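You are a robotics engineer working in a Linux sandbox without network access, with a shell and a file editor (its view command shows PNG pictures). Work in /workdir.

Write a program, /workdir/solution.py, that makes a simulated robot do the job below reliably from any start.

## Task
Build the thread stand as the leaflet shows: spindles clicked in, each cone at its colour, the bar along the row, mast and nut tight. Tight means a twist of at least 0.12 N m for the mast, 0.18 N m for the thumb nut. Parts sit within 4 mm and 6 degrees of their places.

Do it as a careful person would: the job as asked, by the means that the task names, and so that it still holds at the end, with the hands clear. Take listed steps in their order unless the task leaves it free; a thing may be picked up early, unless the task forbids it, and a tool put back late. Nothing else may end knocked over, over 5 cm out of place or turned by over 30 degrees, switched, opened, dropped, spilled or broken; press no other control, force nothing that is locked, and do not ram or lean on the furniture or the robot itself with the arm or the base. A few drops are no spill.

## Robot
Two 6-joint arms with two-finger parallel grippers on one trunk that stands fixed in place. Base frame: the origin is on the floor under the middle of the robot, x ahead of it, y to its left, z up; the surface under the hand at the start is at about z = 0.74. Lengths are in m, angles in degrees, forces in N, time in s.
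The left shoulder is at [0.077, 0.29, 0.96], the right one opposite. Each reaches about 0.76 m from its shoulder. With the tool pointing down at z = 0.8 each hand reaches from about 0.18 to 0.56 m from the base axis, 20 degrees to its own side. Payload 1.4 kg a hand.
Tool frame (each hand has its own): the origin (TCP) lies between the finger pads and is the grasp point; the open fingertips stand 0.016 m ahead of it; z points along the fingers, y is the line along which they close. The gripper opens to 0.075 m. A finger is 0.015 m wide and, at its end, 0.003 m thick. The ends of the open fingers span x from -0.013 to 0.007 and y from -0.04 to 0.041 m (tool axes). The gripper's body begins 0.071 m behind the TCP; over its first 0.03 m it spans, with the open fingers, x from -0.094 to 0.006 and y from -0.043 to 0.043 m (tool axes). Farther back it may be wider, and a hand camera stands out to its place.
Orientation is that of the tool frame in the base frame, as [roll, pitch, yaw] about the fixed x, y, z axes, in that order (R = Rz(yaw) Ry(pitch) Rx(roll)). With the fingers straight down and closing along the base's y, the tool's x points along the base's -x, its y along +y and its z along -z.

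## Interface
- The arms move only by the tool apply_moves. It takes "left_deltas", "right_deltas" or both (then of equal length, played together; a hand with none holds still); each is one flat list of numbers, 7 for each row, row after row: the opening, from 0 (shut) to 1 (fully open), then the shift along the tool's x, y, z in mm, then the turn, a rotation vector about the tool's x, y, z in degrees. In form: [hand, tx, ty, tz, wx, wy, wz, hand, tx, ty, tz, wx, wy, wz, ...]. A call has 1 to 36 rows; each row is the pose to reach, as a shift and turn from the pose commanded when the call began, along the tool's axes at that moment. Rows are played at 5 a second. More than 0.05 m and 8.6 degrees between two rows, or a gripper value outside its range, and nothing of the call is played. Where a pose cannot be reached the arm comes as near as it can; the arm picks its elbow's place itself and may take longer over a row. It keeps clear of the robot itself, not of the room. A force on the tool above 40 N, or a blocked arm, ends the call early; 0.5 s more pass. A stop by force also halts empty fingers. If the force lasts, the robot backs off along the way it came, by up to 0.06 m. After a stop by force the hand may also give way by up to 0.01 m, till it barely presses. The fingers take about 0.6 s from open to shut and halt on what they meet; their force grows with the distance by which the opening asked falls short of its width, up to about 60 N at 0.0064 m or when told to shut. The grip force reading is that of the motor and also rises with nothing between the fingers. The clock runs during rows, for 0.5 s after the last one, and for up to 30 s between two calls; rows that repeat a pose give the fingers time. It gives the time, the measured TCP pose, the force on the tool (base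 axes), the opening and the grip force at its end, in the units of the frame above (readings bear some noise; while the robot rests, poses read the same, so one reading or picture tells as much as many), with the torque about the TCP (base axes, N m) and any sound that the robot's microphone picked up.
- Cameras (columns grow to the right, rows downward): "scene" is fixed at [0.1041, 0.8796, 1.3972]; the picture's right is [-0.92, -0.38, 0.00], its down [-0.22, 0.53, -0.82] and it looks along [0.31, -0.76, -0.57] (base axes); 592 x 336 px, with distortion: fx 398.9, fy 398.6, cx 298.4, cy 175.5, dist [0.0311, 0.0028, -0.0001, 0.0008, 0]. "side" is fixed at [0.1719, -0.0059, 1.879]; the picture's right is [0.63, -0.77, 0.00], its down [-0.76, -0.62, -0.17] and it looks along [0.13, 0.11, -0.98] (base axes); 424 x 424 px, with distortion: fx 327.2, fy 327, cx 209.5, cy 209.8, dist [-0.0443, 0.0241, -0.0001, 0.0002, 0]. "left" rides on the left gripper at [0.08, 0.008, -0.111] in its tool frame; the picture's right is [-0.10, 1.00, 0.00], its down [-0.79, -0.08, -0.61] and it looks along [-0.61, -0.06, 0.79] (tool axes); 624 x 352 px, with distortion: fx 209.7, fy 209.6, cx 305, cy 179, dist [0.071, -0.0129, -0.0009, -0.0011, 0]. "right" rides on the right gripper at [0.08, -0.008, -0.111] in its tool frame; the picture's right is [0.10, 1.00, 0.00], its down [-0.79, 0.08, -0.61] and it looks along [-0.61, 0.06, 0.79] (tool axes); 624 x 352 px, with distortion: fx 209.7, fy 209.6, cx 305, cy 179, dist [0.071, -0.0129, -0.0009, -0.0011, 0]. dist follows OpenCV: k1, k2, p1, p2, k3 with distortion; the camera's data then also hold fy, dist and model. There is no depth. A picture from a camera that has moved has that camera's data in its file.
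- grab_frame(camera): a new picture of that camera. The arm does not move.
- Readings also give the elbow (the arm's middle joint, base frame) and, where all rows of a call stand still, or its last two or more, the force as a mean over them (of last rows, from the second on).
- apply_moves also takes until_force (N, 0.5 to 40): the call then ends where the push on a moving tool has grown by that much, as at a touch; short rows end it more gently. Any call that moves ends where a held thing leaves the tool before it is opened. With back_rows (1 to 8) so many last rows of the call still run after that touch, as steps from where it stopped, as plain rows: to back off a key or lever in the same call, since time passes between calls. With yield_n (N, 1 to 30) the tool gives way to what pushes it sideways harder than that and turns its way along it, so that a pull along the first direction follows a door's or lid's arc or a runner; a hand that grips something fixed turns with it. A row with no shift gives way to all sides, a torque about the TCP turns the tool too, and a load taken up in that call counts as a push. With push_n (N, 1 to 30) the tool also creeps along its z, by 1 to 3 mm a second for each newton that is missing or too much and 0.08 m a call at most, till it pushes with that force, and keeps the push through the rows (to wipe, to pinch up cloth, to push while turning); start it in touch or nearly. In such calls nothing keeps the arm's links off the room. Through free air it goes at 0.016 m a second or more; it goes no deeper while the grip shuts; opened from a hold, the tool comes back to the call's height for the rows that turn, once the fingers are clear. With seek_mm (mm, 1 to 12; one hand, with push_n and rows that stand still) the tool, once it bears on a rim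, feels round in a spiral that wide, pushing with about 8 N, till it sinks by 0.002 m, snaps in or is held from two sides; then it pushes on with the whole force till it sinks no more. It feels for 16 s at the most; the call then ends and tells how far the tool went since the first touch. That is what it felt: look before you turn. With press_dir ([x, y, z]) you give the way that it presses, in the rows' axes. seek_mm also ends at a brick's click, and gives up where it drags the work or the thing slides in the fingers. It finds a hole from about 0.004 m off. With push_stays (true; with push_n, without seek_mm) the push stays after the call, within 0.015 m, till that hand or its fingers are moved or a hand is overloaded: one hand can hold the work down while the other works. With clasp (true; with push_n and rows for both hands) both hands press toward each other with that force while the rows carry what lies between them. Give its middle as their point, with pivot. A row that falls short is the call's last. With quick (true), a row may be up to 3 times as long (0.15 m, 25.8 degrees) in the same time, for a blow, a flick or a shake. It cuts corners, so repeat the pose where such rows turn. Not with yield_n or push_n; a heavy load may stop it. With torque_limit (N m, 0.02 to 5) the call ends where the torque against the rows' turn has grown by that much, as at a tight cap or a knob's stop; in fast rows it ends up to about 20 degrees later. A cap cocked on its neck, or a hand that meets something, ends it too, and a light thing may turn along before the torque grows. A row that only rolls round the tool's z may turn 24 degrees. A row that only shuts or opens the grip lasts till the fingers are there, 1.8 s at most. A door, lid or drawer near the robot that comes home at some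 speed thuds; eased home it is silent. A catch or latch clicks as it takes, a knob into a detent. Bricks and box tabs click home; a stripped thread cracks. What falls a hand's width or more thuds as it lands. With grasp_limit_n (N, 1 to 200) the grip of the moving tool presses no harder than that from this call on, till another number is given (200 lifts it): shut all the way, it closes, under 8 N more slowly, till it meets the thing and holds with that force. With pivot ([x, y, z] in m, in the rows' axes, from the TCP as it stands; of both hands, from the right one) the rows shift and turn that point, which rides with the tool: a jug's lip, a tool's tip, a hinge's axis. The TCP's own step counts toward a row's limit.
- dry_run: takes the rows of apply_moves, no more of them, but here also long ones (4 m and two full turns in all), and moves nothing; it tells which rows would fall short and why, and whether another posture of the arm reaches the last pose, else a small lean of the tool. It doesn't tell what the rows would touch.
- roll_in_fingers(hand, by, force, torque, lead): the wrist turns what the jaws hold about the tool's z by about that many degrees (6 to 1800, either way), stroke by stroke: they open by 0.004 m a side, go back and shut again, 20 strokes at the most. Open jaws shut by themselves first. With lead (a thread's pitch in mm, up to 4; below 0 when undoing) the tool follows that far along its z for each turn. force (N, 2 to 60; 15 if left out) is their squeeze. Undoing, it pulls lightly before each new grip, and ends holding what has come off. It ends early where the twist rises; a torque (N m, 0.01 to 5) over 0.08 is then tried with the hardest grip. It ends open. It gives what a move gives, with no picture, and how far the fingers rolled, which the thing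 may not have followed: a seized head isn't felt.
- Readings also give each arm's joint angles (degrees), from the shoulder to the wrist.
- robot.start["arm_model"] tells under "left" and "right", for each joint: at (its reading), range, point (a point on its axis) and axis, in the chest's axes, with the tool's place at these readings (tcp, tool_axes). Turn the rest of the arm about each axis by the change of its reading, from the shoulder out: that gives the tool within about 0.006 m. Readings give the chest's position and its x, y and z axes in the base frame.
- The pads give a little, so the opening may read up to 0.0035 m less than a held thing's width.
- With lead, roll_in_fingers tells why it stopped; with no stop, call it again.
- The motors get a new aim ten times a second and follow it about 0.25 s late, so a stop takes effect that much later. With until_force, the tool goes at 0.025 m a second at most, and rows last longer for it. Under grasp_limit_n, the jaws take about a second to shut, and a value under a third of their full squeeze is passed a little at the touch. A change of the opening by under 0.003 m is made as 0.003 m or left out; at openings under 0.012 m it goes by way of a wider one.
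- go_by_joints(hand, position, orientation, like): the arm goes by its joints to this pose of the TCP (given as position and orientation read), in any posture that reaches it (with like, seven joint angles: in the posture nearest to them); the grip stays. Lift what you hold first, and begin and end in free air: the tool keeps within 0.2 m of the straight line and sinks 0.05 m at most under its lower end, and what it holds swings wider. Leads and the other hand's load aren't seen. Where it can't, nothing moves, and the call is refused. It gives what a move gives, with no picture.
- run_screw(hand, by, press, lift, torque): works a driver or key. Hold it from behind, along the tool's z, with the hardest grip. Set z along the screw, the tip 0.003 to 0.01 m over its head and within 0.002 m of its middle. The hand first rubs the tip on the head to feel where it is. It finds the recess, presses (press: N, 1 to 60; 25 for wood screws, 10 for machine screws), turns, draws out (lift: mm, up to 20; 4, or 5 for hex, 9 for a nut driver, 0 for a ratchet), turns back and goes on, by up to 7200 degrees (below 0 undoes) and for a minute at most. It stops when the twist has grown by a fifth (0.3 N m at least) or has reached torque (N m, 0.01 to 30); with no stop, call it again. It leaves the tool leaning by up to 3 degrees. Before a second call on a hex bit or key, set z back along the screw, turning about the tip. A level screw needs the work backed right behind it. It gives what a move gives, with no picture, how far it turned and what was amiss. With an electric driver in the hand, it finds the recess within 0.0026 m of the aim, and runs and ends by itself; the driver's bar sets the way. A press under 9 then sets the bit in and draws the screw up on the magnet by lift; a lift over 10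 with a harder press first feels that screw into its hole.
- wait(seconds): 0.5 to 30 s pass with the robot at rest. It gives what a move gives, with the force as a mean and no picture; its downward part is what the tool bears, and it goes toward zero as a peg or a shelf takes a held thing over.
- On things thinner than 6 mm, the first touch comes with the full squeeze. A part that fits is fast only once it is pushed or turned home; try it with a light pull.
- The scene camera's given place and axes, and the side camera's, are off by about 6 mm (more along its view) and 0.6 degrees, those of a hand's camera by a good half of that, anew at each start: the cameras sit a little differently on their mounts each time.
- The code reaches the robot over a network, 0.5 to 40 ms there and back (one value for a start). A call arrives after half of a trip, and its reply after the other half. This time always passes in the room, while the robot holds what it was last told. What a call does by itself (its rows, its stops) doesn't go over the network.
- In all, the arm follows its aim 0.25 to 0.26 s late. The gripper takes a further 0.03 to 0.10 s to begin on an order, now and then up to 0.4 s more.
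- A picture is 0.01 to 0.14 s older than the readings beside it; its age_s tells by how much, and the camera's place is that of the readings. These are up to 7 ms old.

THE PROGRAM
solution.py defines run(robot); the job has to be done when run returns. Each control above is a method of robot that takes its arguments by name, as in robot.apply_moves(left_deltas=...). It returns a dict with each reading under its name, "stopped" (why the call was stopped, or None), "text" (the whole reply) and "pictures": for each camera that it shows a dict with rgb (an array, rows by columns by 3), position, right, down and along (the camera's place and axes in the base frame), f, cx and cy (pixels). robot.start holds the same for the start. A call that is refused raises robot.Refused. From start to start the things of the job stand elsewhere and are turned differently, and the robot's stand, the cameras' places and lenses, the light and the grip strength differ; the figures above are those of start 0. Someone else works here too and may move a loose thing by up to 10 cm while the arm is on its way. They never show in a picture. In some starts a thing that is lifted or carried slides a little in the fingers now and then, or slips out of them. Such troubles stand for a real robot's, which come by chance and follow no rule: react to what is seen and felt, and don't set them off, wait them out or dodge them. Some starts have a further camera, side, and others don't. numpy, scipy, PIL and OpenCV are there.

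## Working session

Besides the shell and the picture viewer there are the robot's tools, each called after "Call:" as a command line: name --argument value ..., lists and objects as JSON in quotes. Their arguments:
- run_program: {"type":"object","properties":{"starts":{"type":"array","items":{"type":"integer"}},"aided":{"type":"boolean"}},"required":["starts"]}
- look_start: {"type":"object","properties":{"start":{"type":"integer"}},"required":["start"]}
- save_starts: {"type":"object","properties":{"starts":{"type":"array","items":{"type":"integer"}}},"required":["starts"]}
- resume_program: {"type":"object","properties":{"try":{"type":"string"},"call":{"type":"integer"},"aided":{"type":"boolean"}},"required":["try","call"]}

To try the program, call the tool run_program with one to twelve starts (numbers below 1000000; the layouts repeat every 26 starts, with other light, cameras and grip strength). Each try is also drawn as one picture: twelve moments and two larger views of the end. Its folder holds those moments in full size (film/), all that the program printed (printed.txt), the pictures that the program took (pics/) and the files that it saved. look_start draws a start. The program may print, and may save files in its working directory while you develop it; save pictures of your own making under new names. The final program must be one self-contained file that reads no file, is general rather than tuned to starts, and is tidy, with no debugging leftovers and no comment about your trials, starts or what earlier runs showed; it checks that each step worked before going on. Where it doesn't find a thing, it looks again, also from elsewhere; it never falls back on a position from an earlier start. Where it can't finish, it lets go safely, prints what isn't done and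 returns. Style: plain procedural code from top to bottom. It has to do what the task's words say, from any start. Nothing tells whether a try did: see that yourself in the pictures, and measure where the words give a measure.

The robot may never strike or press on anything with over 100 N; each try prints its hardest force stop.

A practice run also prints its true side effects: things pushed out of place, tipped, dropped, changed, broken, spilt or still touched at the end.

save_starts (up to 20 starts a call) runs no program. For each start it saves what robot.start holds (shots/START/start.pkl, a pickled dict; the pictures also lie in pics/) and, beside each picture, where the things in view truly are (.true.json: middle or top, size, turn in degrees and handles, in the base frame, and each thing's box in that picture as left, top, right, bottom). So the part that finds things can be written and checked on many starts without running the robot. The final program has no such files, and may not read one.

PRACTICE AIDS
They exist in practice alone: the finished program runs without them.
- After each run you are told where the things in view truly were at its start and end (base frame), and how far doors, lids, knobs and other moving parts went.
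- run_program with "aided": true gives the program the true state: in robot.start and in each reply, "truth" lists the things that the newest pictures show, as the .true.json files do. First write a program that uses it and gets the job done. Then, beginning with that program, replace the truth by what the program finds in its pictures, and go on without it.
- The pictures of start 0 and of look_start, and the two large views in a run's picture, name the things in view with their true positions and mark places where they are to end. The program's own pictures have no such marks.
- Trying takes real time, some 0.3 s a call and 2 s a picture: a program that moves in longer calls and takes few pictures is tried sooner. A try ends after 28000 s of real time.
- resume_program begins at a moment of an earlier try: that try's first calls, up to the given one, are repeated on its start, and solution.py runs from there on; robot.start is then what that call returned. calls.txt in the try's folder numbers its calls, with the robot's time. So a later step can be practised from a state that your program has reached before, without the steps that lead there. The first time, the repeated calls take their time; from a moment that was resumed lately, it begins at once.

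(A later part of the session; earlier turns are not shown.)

```bash
cd /workdir; cat src/g_survey.py
```

```text
# ---------------------------------------------------------------- survey and calibration

FIXED = 1e-6
ON_TABLE = np.array([8 * MM, 8 * MM, FIXED, FIXED, FIXED, 2 * DEG])
FALLEN = np.array([3 * MM, 8 * MM, 8 * MM, 4 * DEG, 3 * DEG, 0.4 * DEG])
TUMBLED = np.array([6 * MM, 6 * MM, 6 * MM, 8 * DEG, 8 * DEG, 3 * DEG])
# Tool x, y, z, yaw and pitch (degrees) from which the left hand surveys its side; the right one mirrors them.
OUTLOOKS = np.array([(0.24, 0.47, 1.0, 0, 3), (0.32, 0.50, 0.99, -55, 22), (0.36, 0.30, 1.0, -10, 8),
                     (0.26, 0.24, 1.0, -5, 3), (0.26, 0.08, 1.02, -12, 12), (0.38, 0.10, 1.06, -25, 25),
                     (0.30, 0.0, 1.06, -75, 27), (0.30, 0.20, 0.98, 70, 14)])
WANTED = [('rack', None, 1), ('bar', None, 1), *(('cone', colour, 1) for colour in COLOURS), ('dish', None, 4),
          ('adapter', None, 4), ('nut', None, 1)]


def calibrate(views, reaches):
    """Fits joint offsets, camera mounts and the base's pose to these pictures; returns those that show the base."""
    base = world.base
    free = [(base.slack, [0.05, 0.05, FIXED, FIXED, FIXED, 6 * DEG]), (base.bias, 0.3)]
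    sightings = [(view, [base]) for view in views]
    for arm in world.arms:
        free += [(arm.zero, 2.2 * DEG), (arm.shift, 10 * MM), (arm.camera.slack, [3.5 * MM] * 3 + [0.35 * DEG] * 3)]
        sightings += [(view, fingers_of(arm, view.stances[arm.name].width)) for view in views if view.arm is arm][:2]
    free += [(view.stances[view.arm.name].play, PLAY) for view in views]
    found = fit(sightings, free, reaches)
    return [view for view in views if support(found, base, view) > 0.4]


def shows_base(view):
    return len(visible_edges(view, world.base, screens(view.arm, view.stances)).pixels) > 70


def find_base(views):
    """Finds the base plate in each arm's pictures and makes both arms agree on where it is."""
    world.base, anchors = None, []
    for arm in world.arms:
        own = [view for view in views if view.arm is arm]
        balance(arm, own)
        own.sort(key=lambda view: -table_pixels(view, 0)[1][(np.abs(GRID - [0.4, 0.04]) < [0.1, 0.25]).all(2)].clip(0, 1).sum())
        seen, view = max(((spot(chart([view]), 'base')[0], view) for view in own[:4]), key=lambda pair: pair[0].score)
        if seen.score < 0.15:
            raise Setback(f'the {arm.name} camera does not find the base')
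        world.base = world.base or seen
        p, R, _ = frame(world.base)
        swing = yaw_of(R) - yaw_of(seen.R)
        foot = arm.point[0] + arm.shift
        arm.zero[0] += swing * arm.axis[0, 2]
        arm.shift += p - foot - posed(swing, 0) @ (seen.place - foot)
        anchors.append(view)
        calibrate(anchors, (12, 6, 5, 4, 3, 2))
    return calibrate([view for view in views if shows_base(view)], (26, 6, 4, 3, 2))


def level(thing):
    """Takes over a thing's fitted place and heading, with the thing standing upright at its old height."""
    p, R, _ = frame(thing)
    put(thing, [p[0], p[1], thing.place[2]], posed(yaw_of(R), 0))


def viewpoints(arm, target, distances, elevations, skews, margin):
    """The free postures with the target in the clear part of the picture, and the camera's place in each."""
    around, distance, elevation, skew, below = (values.ravel() for values in np.meshgrid(
        np.arange(0, 360, 15) * DEG, distances, np.array(elevations) * DEG, np.array(skews) * DEG, [14 * DEG, 25 * DEG]))
    eyes = target + distance[:, None] * np.c_[np.cos(elevation) * np.cos(around), np.cos(elevation) * np.sin(around),
                                              np.sin(elevation)]
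    R = facing(around + np.pi + skew, 52.4 * DEG - elevation + below)
    q, ok = solve(arm, eyes - R @ arm.camera.place, R)
    ok &= wrist_is_safe(q) & (q > arm.low + 3 * DEG).all(1) & (q < arm.high - 3 * DEG).all(1)
    ok[ok] = clearance(arm, q[ok], WIDEST, arm.load) > margin
    return q[ok], eyes[ok]


def look_from(arm, postures):
    """Takes a picture from each of these postures that can be reached, and parks the arm."""
    views = []
    for q in postures:
        try:
            travel(arm, q)
        except Setback as setback:
            print(f'a view is left out: {setback}')
            continue
        views.append(look(arm))
    park(arm)
    return views


def look_round(scatter):
    """Pictures of the whole table from above all that may stand on it."""
    for arm in sorted(world.arms, key=lambda arm: -abs(tool_pose(arm)[0][1])):
        park(arm)
    zone = make_thing('zone', [0.4, 0, TABLE])
    world.things.append(zone)
    views = []
    try:
        for arm in world.arms:
            side = np.sign(arm.point[0, 1])
            poses = OUTLOOKS + scatter * world.random.uniform(-1, 1, OUTLOOKS.shape) * [0.03, 0.06, 0, 15, 0]
            q, ok = solve(arm, poses[:, :3] * [1, side, 1], facing(poses[:, 3] * side * DEG, poses[:, 4] * DEG))
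            views += look_from(arm, q[ok & (clearance(arm, q, WIDEST, arm.load) > 0.02)])
    finally:
        forget(zone)
    return views


def look_closely(arm, target, count, distances=(0.24, 0.3)):
    """Pictures of a place from postures that differ as much as they can."""
    q, _ = viewpoints(arm, target, distances, [35, 50, 65], [0], 0.035)
    chosen = [arm.q]
    for _ in range(min(count, len(q))):
        chosen.append(q[np.linalg.norm(q[:, None] - chosen, axis=2).min(1).argmax()])
    return look_from(arm, sorted(chosen[1:], key=lambda posture: posture[5]))


def refine(views, things):
    """Sharpens the places of things that stand on the table; returns how well the pictures bear each out."""
    sightings = [(view, things) for view in views]
    free = [(thing.slack, ON_TABLE) for thing in things] + [(view.stances[view.arm.name].play, PLAY) for view in views]
    found = fit(sightings, free, (5, 3, 2))
    for thing in things:
        level(thing)
    return [support(found, thing) for thing in things]


def fill_rack(views, rack, counts):
    """Finds out in which of the rack's holes the mast and the spindles stand."""
    holes = list(np.arange(-2, 3) * 45 * MM)
    for kind in ('mast', 'spindle'):
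        rods = [make_thing(kind, [x, 0, 10 * MM], parent=rack) for x in holes] if counts[kind] else []
        for rod in rods:
            found = fit([(view, [rod]) for view in views], [(rod.slack, [1.5 * MM] * 3 + [0.5 * DEG] * 3)], (3, 2))
            rod.score = support(found, rod)
            rod.slack[:] = 0
        say(kind, 'in rack', np.array([rod.score for rod in rods]))  # DEV
        for rod in sorted(rods, key=lambda rod: -rod.score)[:counts[kind]]:
            if rod.score > 0.4:
                world.things.append(rod)
                holes.remove(rod.place[0])


def is_placed(thing):
    return thing is not world.base and root_of(thing) is world.base


def take_stock(views):
    """Replaces what is known of the loose things by what these pictures show."""
    dev_snapshot('stock', views)  # DEV
    kept = [thing for thing in world.things if is_placed(thing) or any(thing is arm.load for arm in world.arms)]
    rests, maps = things_of('rest'), chart(views)
    world.things, world.table = [world.base] + kept, table_edges(maps('free', 0))
    if refine(views, [world.base])[0] < 0.5:
        seen = spot(maps, 'base')[0]
        put(world.base, seen.place, seen.R)
        refine(views, [world.base])
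    world.things += [leaflet for leaflet in spot(maps, 'leaflet') if leaflet.score > 0.6]
    loose = []
    for kind, colour, count in WANTED:
        count -= sum(thing.kind == kind and thing.colour == colour for thing in kept)
        known, lifts = (world.things + loose, (0, 14)) if kind == 'bar' else (world.things + loose + rests, (0,))
        loose += [thing for thing in spot(maps, kind, colour, count, known, lifts) if thing.score > (0.4 if kind == 'nut' else 0.55)]
    world.things += loose
    for thing, borne in zip(loose, refine(views, loose)):
        thing.borne = borne
        say('  ', thing.kind, thing.colour, place_of(thing) * 1000, 'score %.2f borne %.2f' % (thing.score, borne))  # DEV
        if borne < (0.28 if thing.kind == 'cone' else 0.42):
            forget(thing)
        elif thing.kind == 'bar' and thing.place[2] > TABLE:
            rests = [make_thing('rest', [*thing.place[:2], TABLE], thing.R)]
    world.things += rests
    for rack in things_of('rack'):
        fill_rack(views, rack, {'mast': 1 - len(things_of('mast')), 'spindle': 4 - len(things_of('spindle'))})


def first_survey(scatter):
    """Finds the base, calibrates both arms on it from afar and from close by, and finds all the parts."""
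    world.things = [make_thing('zone', [0.4, 0, TABLE])]
    for arm in world.arms:
        arm.zero[:], arm.shift[:], arm.camera.slack[:] = 0, 0, 0
    views = look_round(scatter)
    world.things = []
    showing = calibrate(find_base(views), (3, 2, 1.5))
    take_stock(views)
    close = [view for arm in world.arms for view in look_closely(arm, place_of(world.base), 4)]
    showing = calibrate(showing + [view for view in close if shows_base(view)], (10, 4, 2.5, 1.5, 1.5))
    if min(sum(view.arm is arm for view in showing) for arm in world.arms) < 3:
        raise Setback('the base is not seen well enough to calibrate the arms')
    say('calibrated', len(showing), [(a.zero / DEG, a.shift * 1000, a.camera.slack[:3] * 1000) for a in world.arms])  # DEV
    level(world.base)
    take_stock(views + close)
    world.calibrated = True


def poses_near(guess):
    """The ways in which a part may stand or lie with its middle over a guessed place."""
    kind = guess.kind
    poses = [] if kind in RODS else [make_thing(kind, guess.place, guess.R, colour=guess.colour)]
    if kind in LYING:
        data = LYING[kind]
        turns, shifts = ([0, 180], [-0.012, 0, 0.012]) if kind in RODS else (np.arange(0, 360, 30), [0])
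        for R in posed(yaw_of(guess.R) + np.array(turns) * DEG, data.tilt):
            for shift in shifts:
                poses.append(make_thing(kind, guess.place + data.height * UP - (data.middle + shift) * R[:, 2], R, colour=guess.colour))
                poses[-1].pivot = data.middle * UP
    return poses


def weigh(part, views, doubt):
    """Fits a part to pictures from the pose that it has, and notes how well they bear it out."""
    plays = [view.stances[view.arm.name].play for view in views]
    before = np.array(plays)
    found = fit([(view, [part]) for view in views], [(part.slack, doubt)] + [(play, PLAY) for play in plays], (5, 3, 2))
    part.borne, part.score = support(found, part), merit(found)
    for play, old in zip(plays, before):
        play[:] = old


def likeliest_pose(views, guess):
    """The part as it best fits the nearest pictures round a guessed place: flat on its ground or, less likely, leaning."""
    poses = poses_near(guess)
    views = [view for view in views if len(visible_edges(view, poses[0], screens(view.arm, view.stances)).pixels) > 8]
    views = sorted(views, key=lambda view: np.linalg.norm(frame(view.arm.camera, view.stances)[0] - guess.place))[:5]
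    for part in poses:
        weigh(part, views, FALLEN * [0.2, 1, 1, 3, 0.2, 1] if lies(part) else ON_TABLE)
    for part in sorted(poses, key=lambda part: -part.score)[:3]:
        poses.append(make_thing(part.kind, *frame(part)[:2], colour=part.colour))
        poses[-1].pivot = part.pivot
        weigh(poses[-1], views, TUMBLED)
        poses[-1].score -= 1.5 * len(views)
    part = max(poses, key=lambda part: part.score)
    say('   pose', part.kind, guess.place * 1000, 'stencil %.2f' % getattr(guess, 'score', 0), 'lies' if lies(part) else 'stands', place_of(part) * 1000, frame(part)[1][:, 2], 'borne %.2f' % part.borne, ' '.join('%.1f(%s%.0f)' % (p.score, 'LS'[not lies(p)], yaw_of(frame(p)[1]) / DEG) for p in sorted(poses, key=lambda p: -p.score)[:6]))  # DEV
    put(part, *frame(part)[:2])
    part.guess = guess
    return part


def examine(views, part):
    """Looks closely at a part that is not made out for sure, and keeps it as it then seems, if it is there at all."""
    arm = min(world.arms, key=lambda arm: np.linalg.norm(part.guess.place - arm.point[0]))
    views += look_closely(arm, part.guess.place, 4, (0.17, 0.2)) or look_closely(arm, part.guess.place, 3)
    forget(part)
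    part = likeliest_pose(views, part.guess)
    world.things += [part] * int(part.borne > 0.45)


def seek_fallen(views):
    """Finds the parts that are missing or fit badly; they may lie on their sides, or on top of other things."""
    dev_snapshot('seek', views)  # DEV
    maps = chart(views)
    for part in [thing for thing in world.things if thing.kind in ('adapter', 'nut') and thing.parent is None and thing.borne < 0.6]:
        part.guess = part
        examine(views, part)
    for kind, colour, count in [('mast', None, 1), ('spindle', None, 4)] + WANTED[1:]:
        def missing():
            return count - sum(thing.kind == kind and thing.colour == colour for thing in world.things)

        if missing():
            guesses = spot(maps, kind, colour, 3, world.things, (0, 13, 22)) if kind not in RODS else []
            if kind in LYING:
                guesses += spot(maps, kind, colour, 8 if kind in RODS else 3, world.things, (0, 7, 13, 22), lying=True)
            for part in sorted((likeliest_pose(views, guess) for guess in guesses), key=lambda part: -part.borne)[:missing() + 2]:
                if missing() and part.borne > 0.25 and room_for(part, part.place[None], part.R)[0] > -0.015:
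                    world.things.append(part)
                    examine(views, part)
```

```bash
cd /workdir; cat src/h_plan.py src/j_run.py
```

```text
# ---------------------------------------------------------------- choosing arm, grip and heading


def handling(tip, width, hover, approach, rim, seat, release, dip, proof, pitches, force=200):
    return SimpleNamespace(tip=tip * MM, width=width * MM, hover=hover * MM, approach=approach * MM, rim=rim * MM,
                           seat=seat * MM, release=release * MM, dip=dip * MM, proof=proof * MM, force=force,
                           opening=min(WIDEST, (width + 20) * MM), pitches=np.arange(pitches[0], pitches[1] + 1, 5) * DEG)


# Height of the fingertips on the part and its width there; how far above the part and above its rim the hand starts
# to look; heights of its foot over the table at the rim, on its seat and where it may be let go; how far it is dipped
# past the rim, and how far it has to go to count as entered; the fingers' pitches.
PARTS = {'mast': handling(190, 21, 50, 30, 29.5, 17.5, 17.5, 7.5, 3.8, (5, 60)),
         'spindle': handling(69, 7, 70, 40, 29.5, 17, 17, 9, 4.5, (5, 60)),
         'dish': handling(6.5, 20, 90, 40, 114, 33.5, 70, 15, 10, (-25, 60)),
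         'adapter': handling(14, 33, 90, 40, 113.5, 48, 85, 15, 10, (-25, 60)),
         'cone': handling(75, 54, 70, 50, 91, 35.5, 37, 12, 6, (-20, 60), force=15),
         'bar': handling(2.5, 18, 80, 22, 247, 228.5, 228.5, 12, 7, (10, 45)),
         'nut': handling(6, 24, 90, 25, 247, 236.5, 239, 7, 2.6, (-25, 60))}
# For a part on its side: its tilt, the height of its axis, how far below that the fingertips go, where along it its
# middle is, and where it can be gripped.
LYING = {kind: SimpleNamespace(tilt=tilt * DEG, height=height * MM, wrap=wrap * MM, middle=middle * MM, holds=np.array(holds) * MM)
         for kind, tilt, height, wrap, middle, *holds in (
             ('mast', 90, 10, 8, 115, 198), ('spindle', 92, 5, 5.3, 50, 75, 88, 55, 35), ('adapter', 94, 15.5, 7, 21, 19),
             ('cone', 93, 28, 7, 56, 62, 78), ('nut', 90, 12, 7, 10, 11))}
LYING_PITCHES = np.array([-40, -35, -30, -25, -20, -10, 0, 10, 20, 30, 40]) * DEG
RODS = ('mast', 'spindle')
THREADED = ('mast', 'nut')
PAD = np.array([-1.5, 0, 9]) * MM
TURNS = np.arange(-110, 111, 10) * DEG
NO_WAY = 50.0


def tip_over(hold, sense, at):
    """A hold with the part turned forward or back by a right angle, about a point of its axis."""
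    axes = hold[1] @ posed(0, sense * 90 * DEG)
    return hold[0] + at * (hold[1][:, 2] - axes[:, 2]), axes


def make_grip(kind, arm, pitch, lean=0.0, draw=0.0, sense=0, at=None):
    """A way to take a part that stands, or that lies with its top ahead (sense 1) or behind (sense -1).

    hold is the part's foot and axes in the tool's axes; stand is the same as if it stood under the gripped point.
    """
    at = at or PARTS[kind].tip
    R = turn([-lean, 0, 0]) @ facing(0, pitch)
    height = at - (LYING[kind].wrap if sense else 17 * MM * abs(lean)) - (FINGER_EDGE[1:3] * [1, 0, 1] @ R[2]).min()
    stand = -R.T @ [-R[0] @ PAD, (height - 4 * MM) * np.tan(lean), height], R.T
    cost = abs(at - LYING[kind].holds[0]) / 0.02 if sense else (pitch / (25 * DEG) - 1) ** 2 + abs(draw) / (8 * MM)
    return SimpleNamespace(kind=kind, arm=arm, pitch=pitch, lean=lean, draw=draw, sense=sense, at=at, cost=cost, stand=stand,
                           hold=tip_over(stand, sense, at), opening=PARTS[kind].opening + 1.2 * abs(draw) - 4 * MM * abs(sense))


def grips(part):
    """The ways to take a part. To stay off the robot's body, the hand may lean aside and draw the bar over as it shuts."""
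    if lies(part):
        return [make_grip(part.kind, arm, pitch, sense=sense, at=at) for arm in world.arms for pitch in LYING_PITCHES
                for sense in (1, -1) for at in LYING[part.kind].holds]
    slants = [(0, 0)] + [(13 * DEG * side, draw * MM * side) for side in (1, -1) for draw in (7, 14)] * (part.kind == 'bar')
    return [make_grip(part.kind, arm, pitch, *slant) for arm in world.arms for pitch in PARTS[part.kind].pitches for slant in slants]


def upright_foot(part, grip):
    """Where a part's foot would be if it stood upright under the point that is gripped."""
    p, R, _ = frame(part)
    return p + (R[:, 2] - UP) * grip.at


def hold_of(part):
    (p, R, _), (p_tool, R_tool, _) = frame(part), frame(part.parent)
    return R_tool.T @ (p - p_tool), R_tool.T @ R


def tool_for(hold, foot, yaw, offset=np.zeros(3)):
    """The tool pose that has a held part upright with this heading, at an offset from a foot along its own axes."""
    heading = posed(np.ravel(yaw), 0).reshape(np.shape(yaw) + (3, 3))
    R = heading @ hold[1].T
    return foot + apply(heading, offset) - R @ hold[0], R


def way_in(grip, rise):
    """The offset from which the hand comes down on a part."""
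    return np.multiply.outer(rise, [np.tan(max(-grip.pitch, 0)), np.tan(grip.lean), 1]) + [0, grip.draw, 0]


def above(rises):
    return np.multiply.outer(rises, UP)


def share_hidden(arm, q, target):
    """For each posture, how much of a small patch round a target is hidden from the hand's camera."""
    p, R = tool_pose(arm, q)
    poses = [(thing, *frame(thing)[:2]) for thing in world.things if thing.kind in PARTS and thing is not arm.load]
    blockers = [pose for pose in poses if 0.02 < np.hypot(*(pose[1] - target)[:2]) < 0.2] + [(world.ledge, *frame(world.ledge)[:2])]
    patch = target + np.array([(7, 0, 0), (-7, 0, 0), (0, 7, 0), (0, -7, 0)]) * MM
    return np.mean([hidden(p + R @ arm.camera.place, point, blockers) for point in patch], 0)


def column_costs(arm, hold, foot, yaws, offsets, width, ignore=(), watched=None):
    """For each heading, how awkward it is to move the hand through these offsets from a foot.

    watched is a height over the foot that the camera should see. After setbacks, chance has a say too.
    """
    q, ok = solve(arm, *tool_for(hold, foot, yaws[:, None], offsets))
    room = np.minimum(q - arm.low, arm.high - q).min((1, 2))
    ok = (ok & wrist_is_safe(q)).all(1) & (room > 2 * DEG)
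    costs = np.full(len(yaws), np.inf)
    if not ok.any():
        return costs
    q, postures = q[ok], q[ok].reshape(-1, 6)
    gaps = clearance(arm, postures, width, ignore=ignore, mind_other=False).reshape(len(q), -1).min(1)
    costs[ok] = np.where(gaps < 2.5 * MM, np.inf, 5 * np.clip(1 - gaps / 0.016, 0, 1) ** 2 + (5 * DEG / room[ok]) ** 2
                         + (np.abs(q[..., 4] - 90 * DEG).max(1) / (70 * DEG)) ** 2
                         + (np.abs(q[..., 5]).max(1) / (130 * DEG)) ** 2 + (25 * DEG / q[..., 2].min(1)) ** 2)
    if watched is not None and np.isfinite(costs).any():
        costs[ok] += 5 * share_hidden(arm, postures, foot + watched * UP).reshape(len(q), -1).mean(1)
    return costs + np.clip(world.setbacks - 1, 0, 2) * (world.random.uniform() + world.random.uniform(size=len(yaws)))


def headings(arm, kind, foot, row, sense=0):
    """The headings that a part may be handled with; the bar and parts on their sides are gripped along their row."""
    along = yaw_of(frame(row)[1]) + np.array([0, np.pi])
    return along[[int(sense < 0)]] if sense else along if kind == 'bar' else bearing(arm, foot) + TURNS


def best(costs, yaws):
    return costs.min(), yaws[costs.argmin()]


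def beads_at(part, feet, axes):
    own = LOAD_BEADS[part.kind]
    return feet[:, None] + own[:, :3] @ np.swapaxes(axes, -1, -2), own[:, 3]


def room_for(part, feet, axes):
    """How far a part would be from all other things in each of these poses."""
    return np.min([gaps_to(thing, *beads_at(part, feet, axes)).min(1) for thing in world.things if thing is not part], 0)


def picking(part, grip, spot=None):
    """The cost and the heading of the best way to take a part with this grip, where it is or at another spot."""
    grip = make_grip(part.kind, grip.arm, grip.pitch) if spot and grip.lean else grip
    foot, (place, axes, _) = upright_foot(spot or part, grip), frame(spot or part)
    yaws = headings(grip.arm, part.kind, foot, spot or part, grip.sense)
    way = way_in(grip, [5 * MM * abs(grip.sense), 0.025, 0.05, PARTS[part.kind].hover])
    costs = column_costs(grip.arm, grip.stand, foot, yaws, way, grip.opening + 4 * MM,
                         [part] + things_of('rest') * (part.kind == 'bar' and not spot), grip.at * (1 if grip.sense else 0.6))
    if way[:, :2].any() and np.isfinite(costs).any():
        for offset in way[2:]:
            costs[room_for(part, place + posed(yaws, 0) @ offset, axes) < 3 * MM] = np.inf
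    return best(costs, yaws)


def on_base(seat, height):
    p, R, _ = frame(world.base)
    return p + R @ (seat + height * UP)


def clockwise_runs(costs):
    """For each heading, over how many further headings the hand can turn clockwise."""
    runs = np.zeros(len(costs), int)
    for k in range(1, len(costs)):
        runs[k] = runs[k - 1] + 1 if np.isfinite(costs[k] + costs[k - 1]) else 0
    return runs


def placing(arm, kind, hold, seat):
    """The cost and the heading of the best way to bring a held part down to its seat."""
    data, foot = PARTS[kind], on_base(seat, 0)
    yaws = headings(arm, kind, foot, world.base)
    heights = np.linspace(data.release, data.rim + data.approach, 5)
    costs = column_costs(arm, hold, foot, yaws, above(heights), data.width + 16 * MM, watched=data.rim)
    if kind in THREADED:
        runs = clockwise_runs(column_costs(arm, hold, foot, yaws, above([data.rim - 8 * MM, data.rim + 0.02]), data.opening))
        costs += np.where(runs >= 6, 0.3 * np.clip(10 - runs, 0, 4), np.inf)
    elif data.release > data.seat:
        costs += np.isinf(column_costs(arm, hold, foot, yaws, above([data.seat + 5 * MM]), data.width + 16 * MM))
    return best(costs, yaws)


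def picking_costs(part, spot=None, wanted=True):
    options = grips(part)
    return np.array([picking(part, grip, spot)[0] + grip.cost if asked else np.inf
                     for grip, asked in zip(options, np.broadcast_to(wanted, len(options)))])


def placing_costs(part, seat):
    """For each grip, the cost of bringing a part to a seat; the fingers must point down by at least a little."""
    return np.array([np.inf if grip.lean or grip.sense < 0 or grip.hold[1][2, 2] > -0.3 else placing(grip.arm, part.kind, grip.hold, seat)[0]
                     for grip in grips(part)])


def stack_at(seat):
    return [thing for thing in world.things if thing.parent is world.base and abs(thing.place[0] - seat[0]) < 0.01]


def open_seats(kind):
    return [seat for seat in ([MIDDLE] if kind in ('mast', 'bar', 'nut') else SEATS)
            if all(thing.kind != kind for thing in stack_at(seat))]


def belongs(part, seat):
    return part.colour is None or SEATS[COLOURS.index(part.colour), 0] == seat[0]


def free_spots(part, lying):
    """Places on the table with room for a part to stand or to lie, the middle ones first."""
    turns = np.arange(0, 360, 30) if lying else [0, 45, 90, 135] if part.kind == 'bar' else [0]
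    x, y, yaws = (values.ravel() for values in np.meshgrid(np.arange(0.24, 0.6, 0.04), np.arange(-0.4, 0.46, 0.05), np.array(turns) * DEG))
    feet, axes = np.c_[x, y, np.full(len(x), TABLE)], posed(yaws, lying * 90 * DEG)
    if lying:
        feet += LYING[part.kind].height * UP - LYING[part.kind].holds[0] * axes[..., 2]
    centres, radii = beads_at(part, feet, axes)
    ok = (room_for(part, feet, axes) > (0.015 if lying else 0.03)) & ((inside_table(centres) - radii).min(1) > 0.025)
    order = np.argsort(np.hypot(x - 0.38, y) + lying * world.random.uniform(0, 0.3, len(x)))
    return [make_thing(part.kind, feet[k], axes[k]) for k in order if ok[k]]


def plan_relay(part, taking, bringing):
    """The grip and the free spot by which a part gets to where it can be taken to its seat."""
    options, wanted = [], (taking < min(np.sort(taking)[10], NO_WAY)) | (bringing < NO_WAY)
    for spot in free_spots(part, lies(part))[:150 if lies(part) else 40] * int(taking.min() < NO_WAY):
        standing = picking_costs(part, spot, wanted | (not lies(part)))
        cost = (taking + standing).min() + (standing + bringing).min()
        if cost < NO_WAY:
            options.append((cost, grips(part)[(taking + standing).argmin()], spot))
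        if len(options) == 6:
            break
    return min(options, key=lambda option: option[0])[1:] if options else None


def plan_next(kind):
    """Which part to take next, with which grip, for which seat, and where to set it down on the way, if need be."""
    dev_snapshot('plan', kind)  # DEV
    parts, seats = [part for part in things_of(kind) if not is_placed(part)], open_seats(kind)
    parts = [part for part in parts if lies(part)] or parts
    if not parts:
        raise Setback(f'no {kind} is in sight')
    taking, bringing = [picking_costs(part) for part in parts], [placing_costs(parts[0], seat) for seat in seats]
    costs = np.array([[min((a + b).min(), NO_WAY) if belongs(part, seat) else 10 * NO_WAY
                       for seat, b in zip(seats, bringing)] for part, a in zip(parts, taking)])
    for i, j in sorted(zip(*linear_sum_assignment(costs)), key=lambda pair: (abs(seats[pair[1]][0]), costs[pair])):
        say('plan', kind, place_of(parts[i]) * 1000, seats[j][0], 'cost %.1f' % costs[i, j])  # DEV
        if costs[i, j] < NO_WAY:
            return parts[i], grips(parts[i])[(taking[i] + bringing[j]).argmin()], seats[j], None
        if belongs(parts[i], seats[j]) and (kind not in RODS or lies(parts[i])):
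            relay = plan_relay(parts[i], taking[i], bringing[j])
            if relay:
                return parts[i], relay[0], seats[j], relay[1]
    raise Setback(f'no {kind} can be brought to its seat')


def plan_bar_ahead(bar):
    """The grip and the spot to which to move the bar now, if the cones would leave no room to take it later."""
    taking, bringing = picking_costs(bar), placing_costs(bar, MIDDLE)
    present = world.things
    world.things = present + [make_thing('cone', seat + PARTS['cone'].seat * UP, parent=world.base) for seat in SEATS]
    relay = plan_relay(bar, taking, bringing) if (picking_costs(bar) + bringing).min() > 7 else None
    world.things = present
    return relay


# ---------------------------------------------------------------- the job

ORDER = ['mast', 'spindle', 'dish', 'adapter', 'cone', 'bar', 'nut']
PATIENCE = 9


def held_part():
    return world.arms[0].load or world.arms[1].load


def unfinished():
    """The parts that are on their seats, but not known to be home."""
    return [thing for thing in world.things if is_placed(thing) and not thing.home]


def note_loss(part):
    """A part has left the fingers; over its seat, it may have fallen onto it."""
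    over_seat = np.hypot(*(place_of(part) - on_base(part.seat, 0))[:2]) < 0.015
    part.parent.load, part.pivot, part.entered, part.fast = None, np.zeros(3), False, part.kind not in RODS + THREADED
    put(part, on_base(part.seat, PARTS[part.kind].seat), frame(world.base)[1], world.base)
    if not over_seat:
        forget(part)


def back_off(arm):
    """Frees a hand after a setback and lifts it clear; a part that is still in the fingers stays there."""
    part = arm.load
    if part and not has_hold(arm, part.kind):
        note_loss(part)
    if arm.load and arm.load.entered:
        return
    if not arm.load and arm.opening == 0:
        set_fingers(arm, min(WIDEST, max(arm.width, PARTS[part.kind].width if part else 0) + 16 * MM))
    for _ in range(7):
        p, R = tool_pose(arm)
        if clearance(arm, arm.q[None], arm.width, arm.load, mind_other=False)[0] > 0.016 or not solve(arm, p + 0.02 * UP, R, arm.q)[1]:
            break
        rise(arm, 0.02)


def recover(setback):
    """Frees the hands and, unless the held part is just to be tried again, finds out how things stand now."""
    for arm in world.arms:
        back_off(arm)
    part = held_part()
    if world.calibrated and not (part and (part.entered or isinstance(setback, Miss))):
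        views = look_round(1)
        take_stock(views)
        for part in unfinished():
            check_seated(world.arms[0], part)
            if not any(thing is part for thing in world.things):
                take_stock(views)
        seek_fallen(views)


def advance(kind):
    """Does the next thing that the parts of a kind need."""
    dev_snapshot('advance', kind)  # DEV
    part = held_part()
    if not part and unfinished():
        part = unfinished()[0]
        return tighten(part) if part.kind in THREADED else seat_again(part)
    if not part:
        bar = things_of('bar') if kind == 'cone' and len(open_seats(kind)) == 4 else []
        relay = plan_bar_ahead(bar[0]) if bar else None
        part, grip, seat, spot = (bar[0], relay[0], MIDDLE, relay[1]) if relay else plan_next(kind)
        part.seat, part.spot, part.tries = seat, spot, 0
        take(part, grip)
    part.tries += 1
    if part.spot or (part.tries > (4 if part.kind in RODS else 2) and not part.entered):
        set_down(part, part.spot or part.origin)
    else:
        assemble(part, part.seat)


def undone():
    return [kind for kind in ORDER if open_seats(kind) or not all(thing.home for thing in things_of(kind))]


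def stand_clear():
    """Lets go of what is still held, where it is safe, and takes both hands away."""
    part = held_part()
    if part and part.entered:
        withdraw(part, part.seat)
    elif part:
        set_down(part, part.origin)
    for arm in world.arms:
        park(arm)


def set_up(robot):
    world.robot, world.heard, world.random = robot, [], np.random.default_rng(0)
    world.arms = make_arm('left'), make_arm('right')
    world.trunk, world.ledge, world.base = make_thing('trunk', [0, 0, TABLE]), make_thing('ledge', [0, 0, TABLE]), None
    world.things, world.calibrated, world.setbacks = [], False, 0
    for arm in world.arms:
        mount_camera(arm)


def run(robot):
    set_up(robot)
    dev_resume(robot)  # DEV
    setback = None
    while undone() and world.setbacks < PATIENCE:
        finished = sum(thing.home for thing in world.things)
        try:
            if setback:
                recover(setback)
            setback = None
            if not world.calibrated:
                first_survey(min(world.setbacks, 1))
            if undone():
                advance(undone()[0])
        except (Setback, robot.Refused) as trouble:
            print(f'setback: {trouble}')
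            setback, world.setbacks = trouble, world.setbacks + 1
            if world.setbacks > DEV.patience: return  # DEV
        if sum(thing.home for thing in world.things) > finished:
            world.setbacks = int(bool(setback))
    for _ in range(3):
        try:
            for arm in world.arms * bool(setback):
                back_off(arm)
            stand_clear()
            break
        except (Setback, robot.Refused) as trouble:
            print(f'clearing the hands: {trouble}')
            setback = trouble
    print('not done: ' + ', '.join(undone()) if undone() else 'the thread stand is built')
```

```bash
cd /workdir; sed -n 1,300p src/i_steps.py
```

```text
# ---------------------------------------------------------------- taking and setting down

# Doubts about a pose, along and about the thing's own axes.
STANDING = np.array([8 * MM, 8 * MM, 3 * MM, 0.4 * DEG, 0.4 * DEG, 3 * DEG])
SEATED = np.array([0.4 * MM, 0.4 * MM, 0.7 * MM, 0.35 * DEG, 0.35 * DEG, 2 * DEG])
SETTLING = np.array([0.7 * MM, 0.7 * MM, 4 * MM, 1.5 * DEG, 1.5 * DEG, 4 * DEG])
HELD = np.array([2 * MM, 0.4 * MM, 1.3 * MM, 0.6 * DEG, 2 * DEG, 0.7 * DEG])


def doubt_of(thing):
    """The doubt about a thing's pose; it grows where the thing has been seen to have given way."""
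    if thing.parent is None:
        return FALLEN if lies(thing) else STANDING
    if not hasattr(thing.parent, 'kind'):
        return np.hypot(HELD, thing.slack * [1, 0, 1, 0, 1, 0] / 1.5)
    return SEATED if thing.home or thing.kind in RODS else np.hypot(SETTLING, thing.slack * [0, 0, 1, 1, 1, 0] / 1.5)


def measure(arm, views, things, reach=9):
    """Fits things to pictures, with the arm as it stood for the last one; returns the support for the last thing."""
    stance = views[-1].stances[arm.name]
    newest = [view for view in views if view.stances[arm.name] is stance]
    sightings = [(view, [thing for thing in things if thing is not arm.load or view.stances[arm.name] is stance])
                 for view in views]
    free = [(thing.slack, doubt_of(thing)) for thing in things] + [(thing.bias, 0.3) for thing in things]
    free += [(view.stances[view.arm.name].play, PLAY * (1 if view.arm is arm else 5)) for view in views
             if view.stances[view.arm.name] is not stance]
    found = fit(sightings, free, (reach, 4, 2.5, 1.5, 1.5))
    say('   borne', ' '.join('%s %s' % (t.kind, '/'.join('%.2f' % support(found, t, v) for v in newest)) for t in things))  # DEV
    first = things[0]
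    if first.parent is None and (np.linalg.norm(first.slack[:3]) > 0.018 or things[1:] and best_support(found, first, newest) < 0.3):
        raise Setback(f'the {first.kind} is not where it was')
    return best_support(found, things[-1], newest)


def try_poses(part, views, entry, values):
    """Fits a part again with one entry of its slack started at each of these values, and keeps the likeliest pose."""
    now, trials = part.slack.copy(), []
    for value in (now[entry], *values):
        part.slack[:], part.slack[entry] = now, value
        score = merit(fit([(view, [part]) for view in views], [(part.slack, doubt_of(part))], (3, 2, 1.5)))
        trials.append((score if trials else max(score, 0) + 1.5 * len(views), part.slack.copy()))
    part.slack[:] = max(trials, key=lambda trial: trial[0])[1]
    if np.abs(part.slack[entry] - now[entry]) > (3 * MM if entry < 3 else 3 * DEG): say('  POSE JUMPS', entry, now[:3] * 1000, now[3:] / DEG, part.slack[:3] * 1000, part.slack[3:] / DEG, np.array([t[0] for t in trials]))  # DEV


def follow_slide(part, views):
    try_poses(part, views, 2, np.arange(0, -29, -4) * MM)


def follow_swing(part, views):
    try_poses(part, views, 4, np.arange(-7, 8) * (2 if part.kind in RODS + ('bar',) else 7) * DEG)


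def carriers_of(part):
    """What a part stands on, from the table up."""
    if part.parent is world.base:
        return [world.base] + [thing for thing in stack_at(part.place) if thing is not part]
    return [part.parent] if part.parent else []


def sight(arm, part, views, least, reach=9):
    """Adds a picture to the views and locates a part in them; after several setbacks less of it has to show."""
    views.append(look(arm))
    if measure(arm, views[-3:], carriers_of(part) + [part], reach) < least / (1 + (world.setbacks > 2)):
        raise Setback(f'the {part.kind} is not where it was')


def row_heading(kind, row, yaw):
    """A heading, turned into line with a row where the part has to lie along it."""
    return yaw + (yaw_of(frame(row)[1]) - yaw + np.pi / 2) % np.pi - np.pi / 2 if kind == 'bar' or lies(row) else yaw


def go_to(arm, place, R, opening=None):
    q, ok = solve(arm, place, R)
    if not ok:
        raise Setback(f'the place is beyond the reach of the {arm.name} arm')
    park(other_arm(arm))
    travel(arm, q, opening)


def reach_for(part, grip, yaw, hover):
    """Brings the open fingers round a part, correcting by sight on the way down."""
    arm, views = grip.arm, []

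    def goal(rise):
        return tool_for(grip.stand, upright_foot(part, grip), row_heading(part.kind, part, yaw), way_in(grip, rise))

    go_to(arm, *goal(hover), grip.opening)
    sight(arm, part, views, 0.35, 18)
    say('  at hover', (tool_pose(arm)[0] - goal(hover)[0]) * 1000)  # DEV
    slide(arm, *goal(0.03))
    sight(arm, part, views, 0.2)
    say('  at 30', (tool_pose(arm)[0] - goal(0.03)[0]) * 1000)  # DEV
    for _ in range(3):
        settle_at(arm, *goal(0.0), step=4 * MM)
        sight(arm, part, views, 0)
        say('  at 0', (tool_pose(arm)[0] - goal(0.0)[0]) * 1000, root_of(part).slack[:3] * 1000)  # DEV
        if np.linalg.norm(tool_pose(arm)[0] - goal(0.0)[0]) < 1.8 * MM:
            break
    return views


def has_hold(arm, kind):
    return abs(arm.width + 0.7 * MM - PARTS[kind].width) < 4 * MM


def grasp(arm, kind):
    set_fingers(arm, 0, PARTS[kind].force)
    if not has_hold(arm, kind):
        set_fingers(arm, PARTS[kind].opening)
        raise Setback(f'the fingers did not close on the {kind}')


def attach(part, grip):
    """From now on the part rides with the tool, lined up between the pads."""
    (p, R, _), (p_tool, R_tool, _) = frame(part), frame(grip.arm)
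    across = np.array([0.0, 1.0, 0.0])
    axis = unit(R_tool.T @ R[:, 2] * (1 - across))
    part.parent, part.R = grip.arm, np.array([np.cross(across, axis), across, axis]).T
    part.place = R_tool.T @ (p + R[:, 2] * grip.at - p_tool) * (1 - across) - axis * grip.at
    part.pivot, part.slack[:] = (grip.at + 5 * MM * (not grip.sense)) * UP, 0
    grip.arm.load = part


def take_hold(part, grip):
    """Closes the fingers on a part; returns the heading with which they hold it."""
    arm, yaw, carriers = grip.arm, picking(part, grip)[1], carriers_of(part)
    say('TAKE', part.kind, part.colour, arm.name, 'sense %d at %.0f pitch %.0f lean %.0f draw %.0f yaw %.0f' % (grip.sense, grip.at * 1000, grip.pitch / DEG, grip.lean / DEG, grip.draw * 1000, yaw / DEG))  # DEV
    reach_for(part, grip, yaw, PARTS[part.kind].hover)
    grasp(arm, part.kind)
    attach(part, grip)
    if carriers:
        level(carriers[0])
    world.heard.clear()
    return yaw


def take(part, grip):
    """Lifts a part and measures how it sits in the fingers."""
    part.origin = make_thing(part.kind, *frame(part)[:2])
    arm, yaw = grip.arm, take_hold(part, grip)
    p, R = tool_pose(arm)
    slide(arm, p + posed(yaw, 0) @ (way_in(grip, PARTS[part.kind].hover) - way_in(grip, 0.0)), R)
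    views = [look(arm)]
    measure(arm, views, [part], 14)
    follow_slide(part, views)
    if grip.sense:
        follow_swing(part, views)
    measure(arm, views, [part], 4)
    if not has_hold(arm, part.kind):
        raise Setback(f'the {part.kind} did not come along')
    say('  held', arm.width, part.slack[:3] * 1000, part.slack[3:] / DEG)  # DEV


def let_go(part, place, R, parent=None):
    """Opens the fingers, and notes where the part is expected to be."""
    arm = part.parent
    set_fingers(arm, min(WIDEST, PARTS[part.kind].width + 14 * MM))
    put(part, place, R, parent)
    part.pivot, part.entered, arm.load = np.zeros(3), False, None


def rise(arm, height):
    p, R = tool_pose(arm)
    slide(arm, p + height * UP, R)


def spots_for(part, wanted):
    """Where a held part may be left: on the wanted spot, standing elsewhere if it can stand, or on its side."""
    if wanted and (lies(wanted) or part.kind not in RODS):
        yield wanted
    if part.kind not in RODS:
        yield from free_spots(part, False)
    if part.kind in LYING:
        yield from free_spots(part, True)


def set_down(part, wanted):
    """Sets the held part down on a spot, or on another one if the hand has no room there, feeling for the ground."""
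    arm, data = part.parent, PARTS[part.kind]
    for spot in spots_for(part, wanted):
        foot, sense = place_of(spot), lies(spot) * (1 if hold_of(part)[1][0, 2] < 0 else -1)
        yaws = headings(arm, part.kind, foot, spot, sense)
        cost, yaw = best(column_costs(arm, tip_over(hold_of(part), -sense, 0), foot, yaws,
                                      above([5 * MM, 0.025, 0.05, data.hover]), data.width + 16 * MM), yaws)
        if np.isfinite(cost):
            break
    else:
        part.tries, part.spot = 0, None
        raise Setback(f'there is no room to set the {part.kind} down')

    def goal(rise):
        return tool_for(tip_over(hold_of(part), -sense, 0), foot + rise * UP, yaw)

    say('SET DOWN', part.kind, foot * 1000, 'sense', sense, 'yaw %.0f' % (yaw / DEG))  # DEV
    go_to(arm, *goal(data.hover))
    views = [look(arm)]
    follow_slide(part, views)
    follow_swing(part, views)
    settle_at(arm, *goal(0.018))
    slide(arm, *goal(-6 * MM), step=2 * MM, free=False)
    say('  down', (place_of(part) - foot) * 1000, arm.wrench)  # DEV
    let_go(part, foot, spot.R if sense else posed(yaw, 0))
    rise(arm, data.hover)


# ---------------------------------------------------------------- putting parts on their seats

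GAP = 5 * MM
# Offsets along and across the heading that are tried till a part goes in.
SEARCH = np.array([(-0.3, 0), (-1.6, 0), (-0.3, 0), (1, 0), (-0.9, 1.3), (-0.9, -1.3), (-2.9, 0), (0.5, 1.3), (0.5, -1.3),
                   (2.3, 0)]) * MM
STEERING = [1, 3, 4]
TIGHT = {'mast': 0.12, 'nut': 0.18}


def on_axis(seat, height):
    """The point at a height over the table on the axis of a seat, or of the rod that stands in it."""
    if not stack_at(seat):
        return on_base(seat, height)
    rod = next(thing for thing in stack_at(seat) if thing.kind in RODS)
    p, R, _ = frame(rod)
    return p + R[:, 2] * (height - rod.place[2])


def post_watcher(part, seat):
    """Takes the other hand to where its camera sees the seat from the side; returns the arms that can look."""
    arm, rim = part.parent, on_axis(seat, PARTS[part.kind].rim)
    watcher = other_arm(arm)
    q, eyes = viewpoints(watcher, rim, [0.2, 0.25, 0.32, 0.4], [15, 28, 42], [-30, 0, 30], 0.03)
    sights = eyes - rim
    worth = np.linalg.norm(np.cross(unit(sights), unit(place_of(arm.camera) - rim)), axis=1) ** 2 / np.linalg.norm(sights, axis=1)
    worth *= np.abs(np.cross(unit(sights), frame(part)[1][:, 0])[:, 2]) + 0.5
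    blockers = [blocker for blocker in screens(watcher, stances_now())
                if not any(blocker[0] is thing for thing in [part] + stack_at(seat))]
    points = rim + above([0.002, 0.012, 0.024])
    clear = [k for k in np.argsort(-worth)[:80] if not hidden(points, eyes[k], blockers).any()]
    for k in clear[:3]:
        try:
            travel(watcher, q[k], WIDEST)
            say('  watcher', sights[k] * 1000, 'merit %.1f' % worth[k], len(q))  # DEV
            return [arm, watcher]
        except Setback as setback:
            print(f'a view is left out: {setback}')
    return [arm]


def observe(part, seat, lookers, earlier):
    """Measures the held part and its seat; returns where the rim is."""
    arm, things = part.parent, [world.base] + stack_at(seat) + [part]
    views = [look(looker) for looker in lookers]
    borne = measure(arm, earlier + views, things, 9 if earlier else 16)
    if not earlier:
        follow_slide(part, views)
    if not earlier or borne < 0.5:
        follow_swing(part, views)
        borne = measure(arm, earlier + views, things, 4)
    if not has_hold(arm, part.kind):
        raise Setback(f'the {part.kind} has left the fingers')
    if borne < 0.3:
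        raise Miss(f'the {part.kind} is not made out in the fingers')
    earlier += views[:1] * (not earlier)
    return on_axis(seat, PARTS[part.kind].rim)


def steering(part, target):
    """Splits the way from the held part's foot to a target into turns of the shoulder and of two wrist joints.

    Also gives the way that the shoulder takes it for each metre that it rises, and how far aside from that each
    turn of the wrist takes it.
    """
    arm, foot = part.parent, place_of(part)
    _, _, axes, points = chain(arm, arm.q + arm.zero)
    motions = jacobian(foot - arm.shift, axes, points)[:3, STEERING]
    turns, slope = np.linalg.solve(motions, target - foot), motions[:, 0] / motions[2, 0]
    aside = (motions[:, 1:] - np.outer(slope, motions[2, 1:])) * turns[1:]
    return SimpleNamespace(turns=turns, slope=slope, gap=-turns[0] * motions[2, 0], asides=np.linalg.norm(aside, axis=0),
                           miss=np.linalg.norm(aside.sum(1)))


def steer(part, target, tolerance):
    """Nudges the joints till, by their readings, the shoulder alone would lower the held part's foot to a target."""
    for count in range(12):
        course, change = steering(part, target), np.zeros(6)
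        needed = [(1 - GAP / course.gap) * (not 2 * MM < course.gap < 9 * MM), *(course.asides > tolerance)]
        change[STEERING] = course.turns * needed
        if not change.any():
            break
        nudge(part.parent, change)
    say('  steered', count, course.asides * 1000, 'gap %.1f' % (course.gap * 1000), part.parent.knack[:, STEERING].ravel() / DEG)  # DEV


def line_up(part, seat, yaw, offset, lookers, earlier):
    """Steers the part's foot to just over the rim, so that the shoulder alone can lower it in; returns its target."""
    arm, tolerance = part.parent, (1.5 if part.kind == 'cone' else 0.5) * MM
    for count in range(7):
        target = observe(part, seat, lookers, earlier) + posed(yaw, 0)[:, :2] @ offset
```

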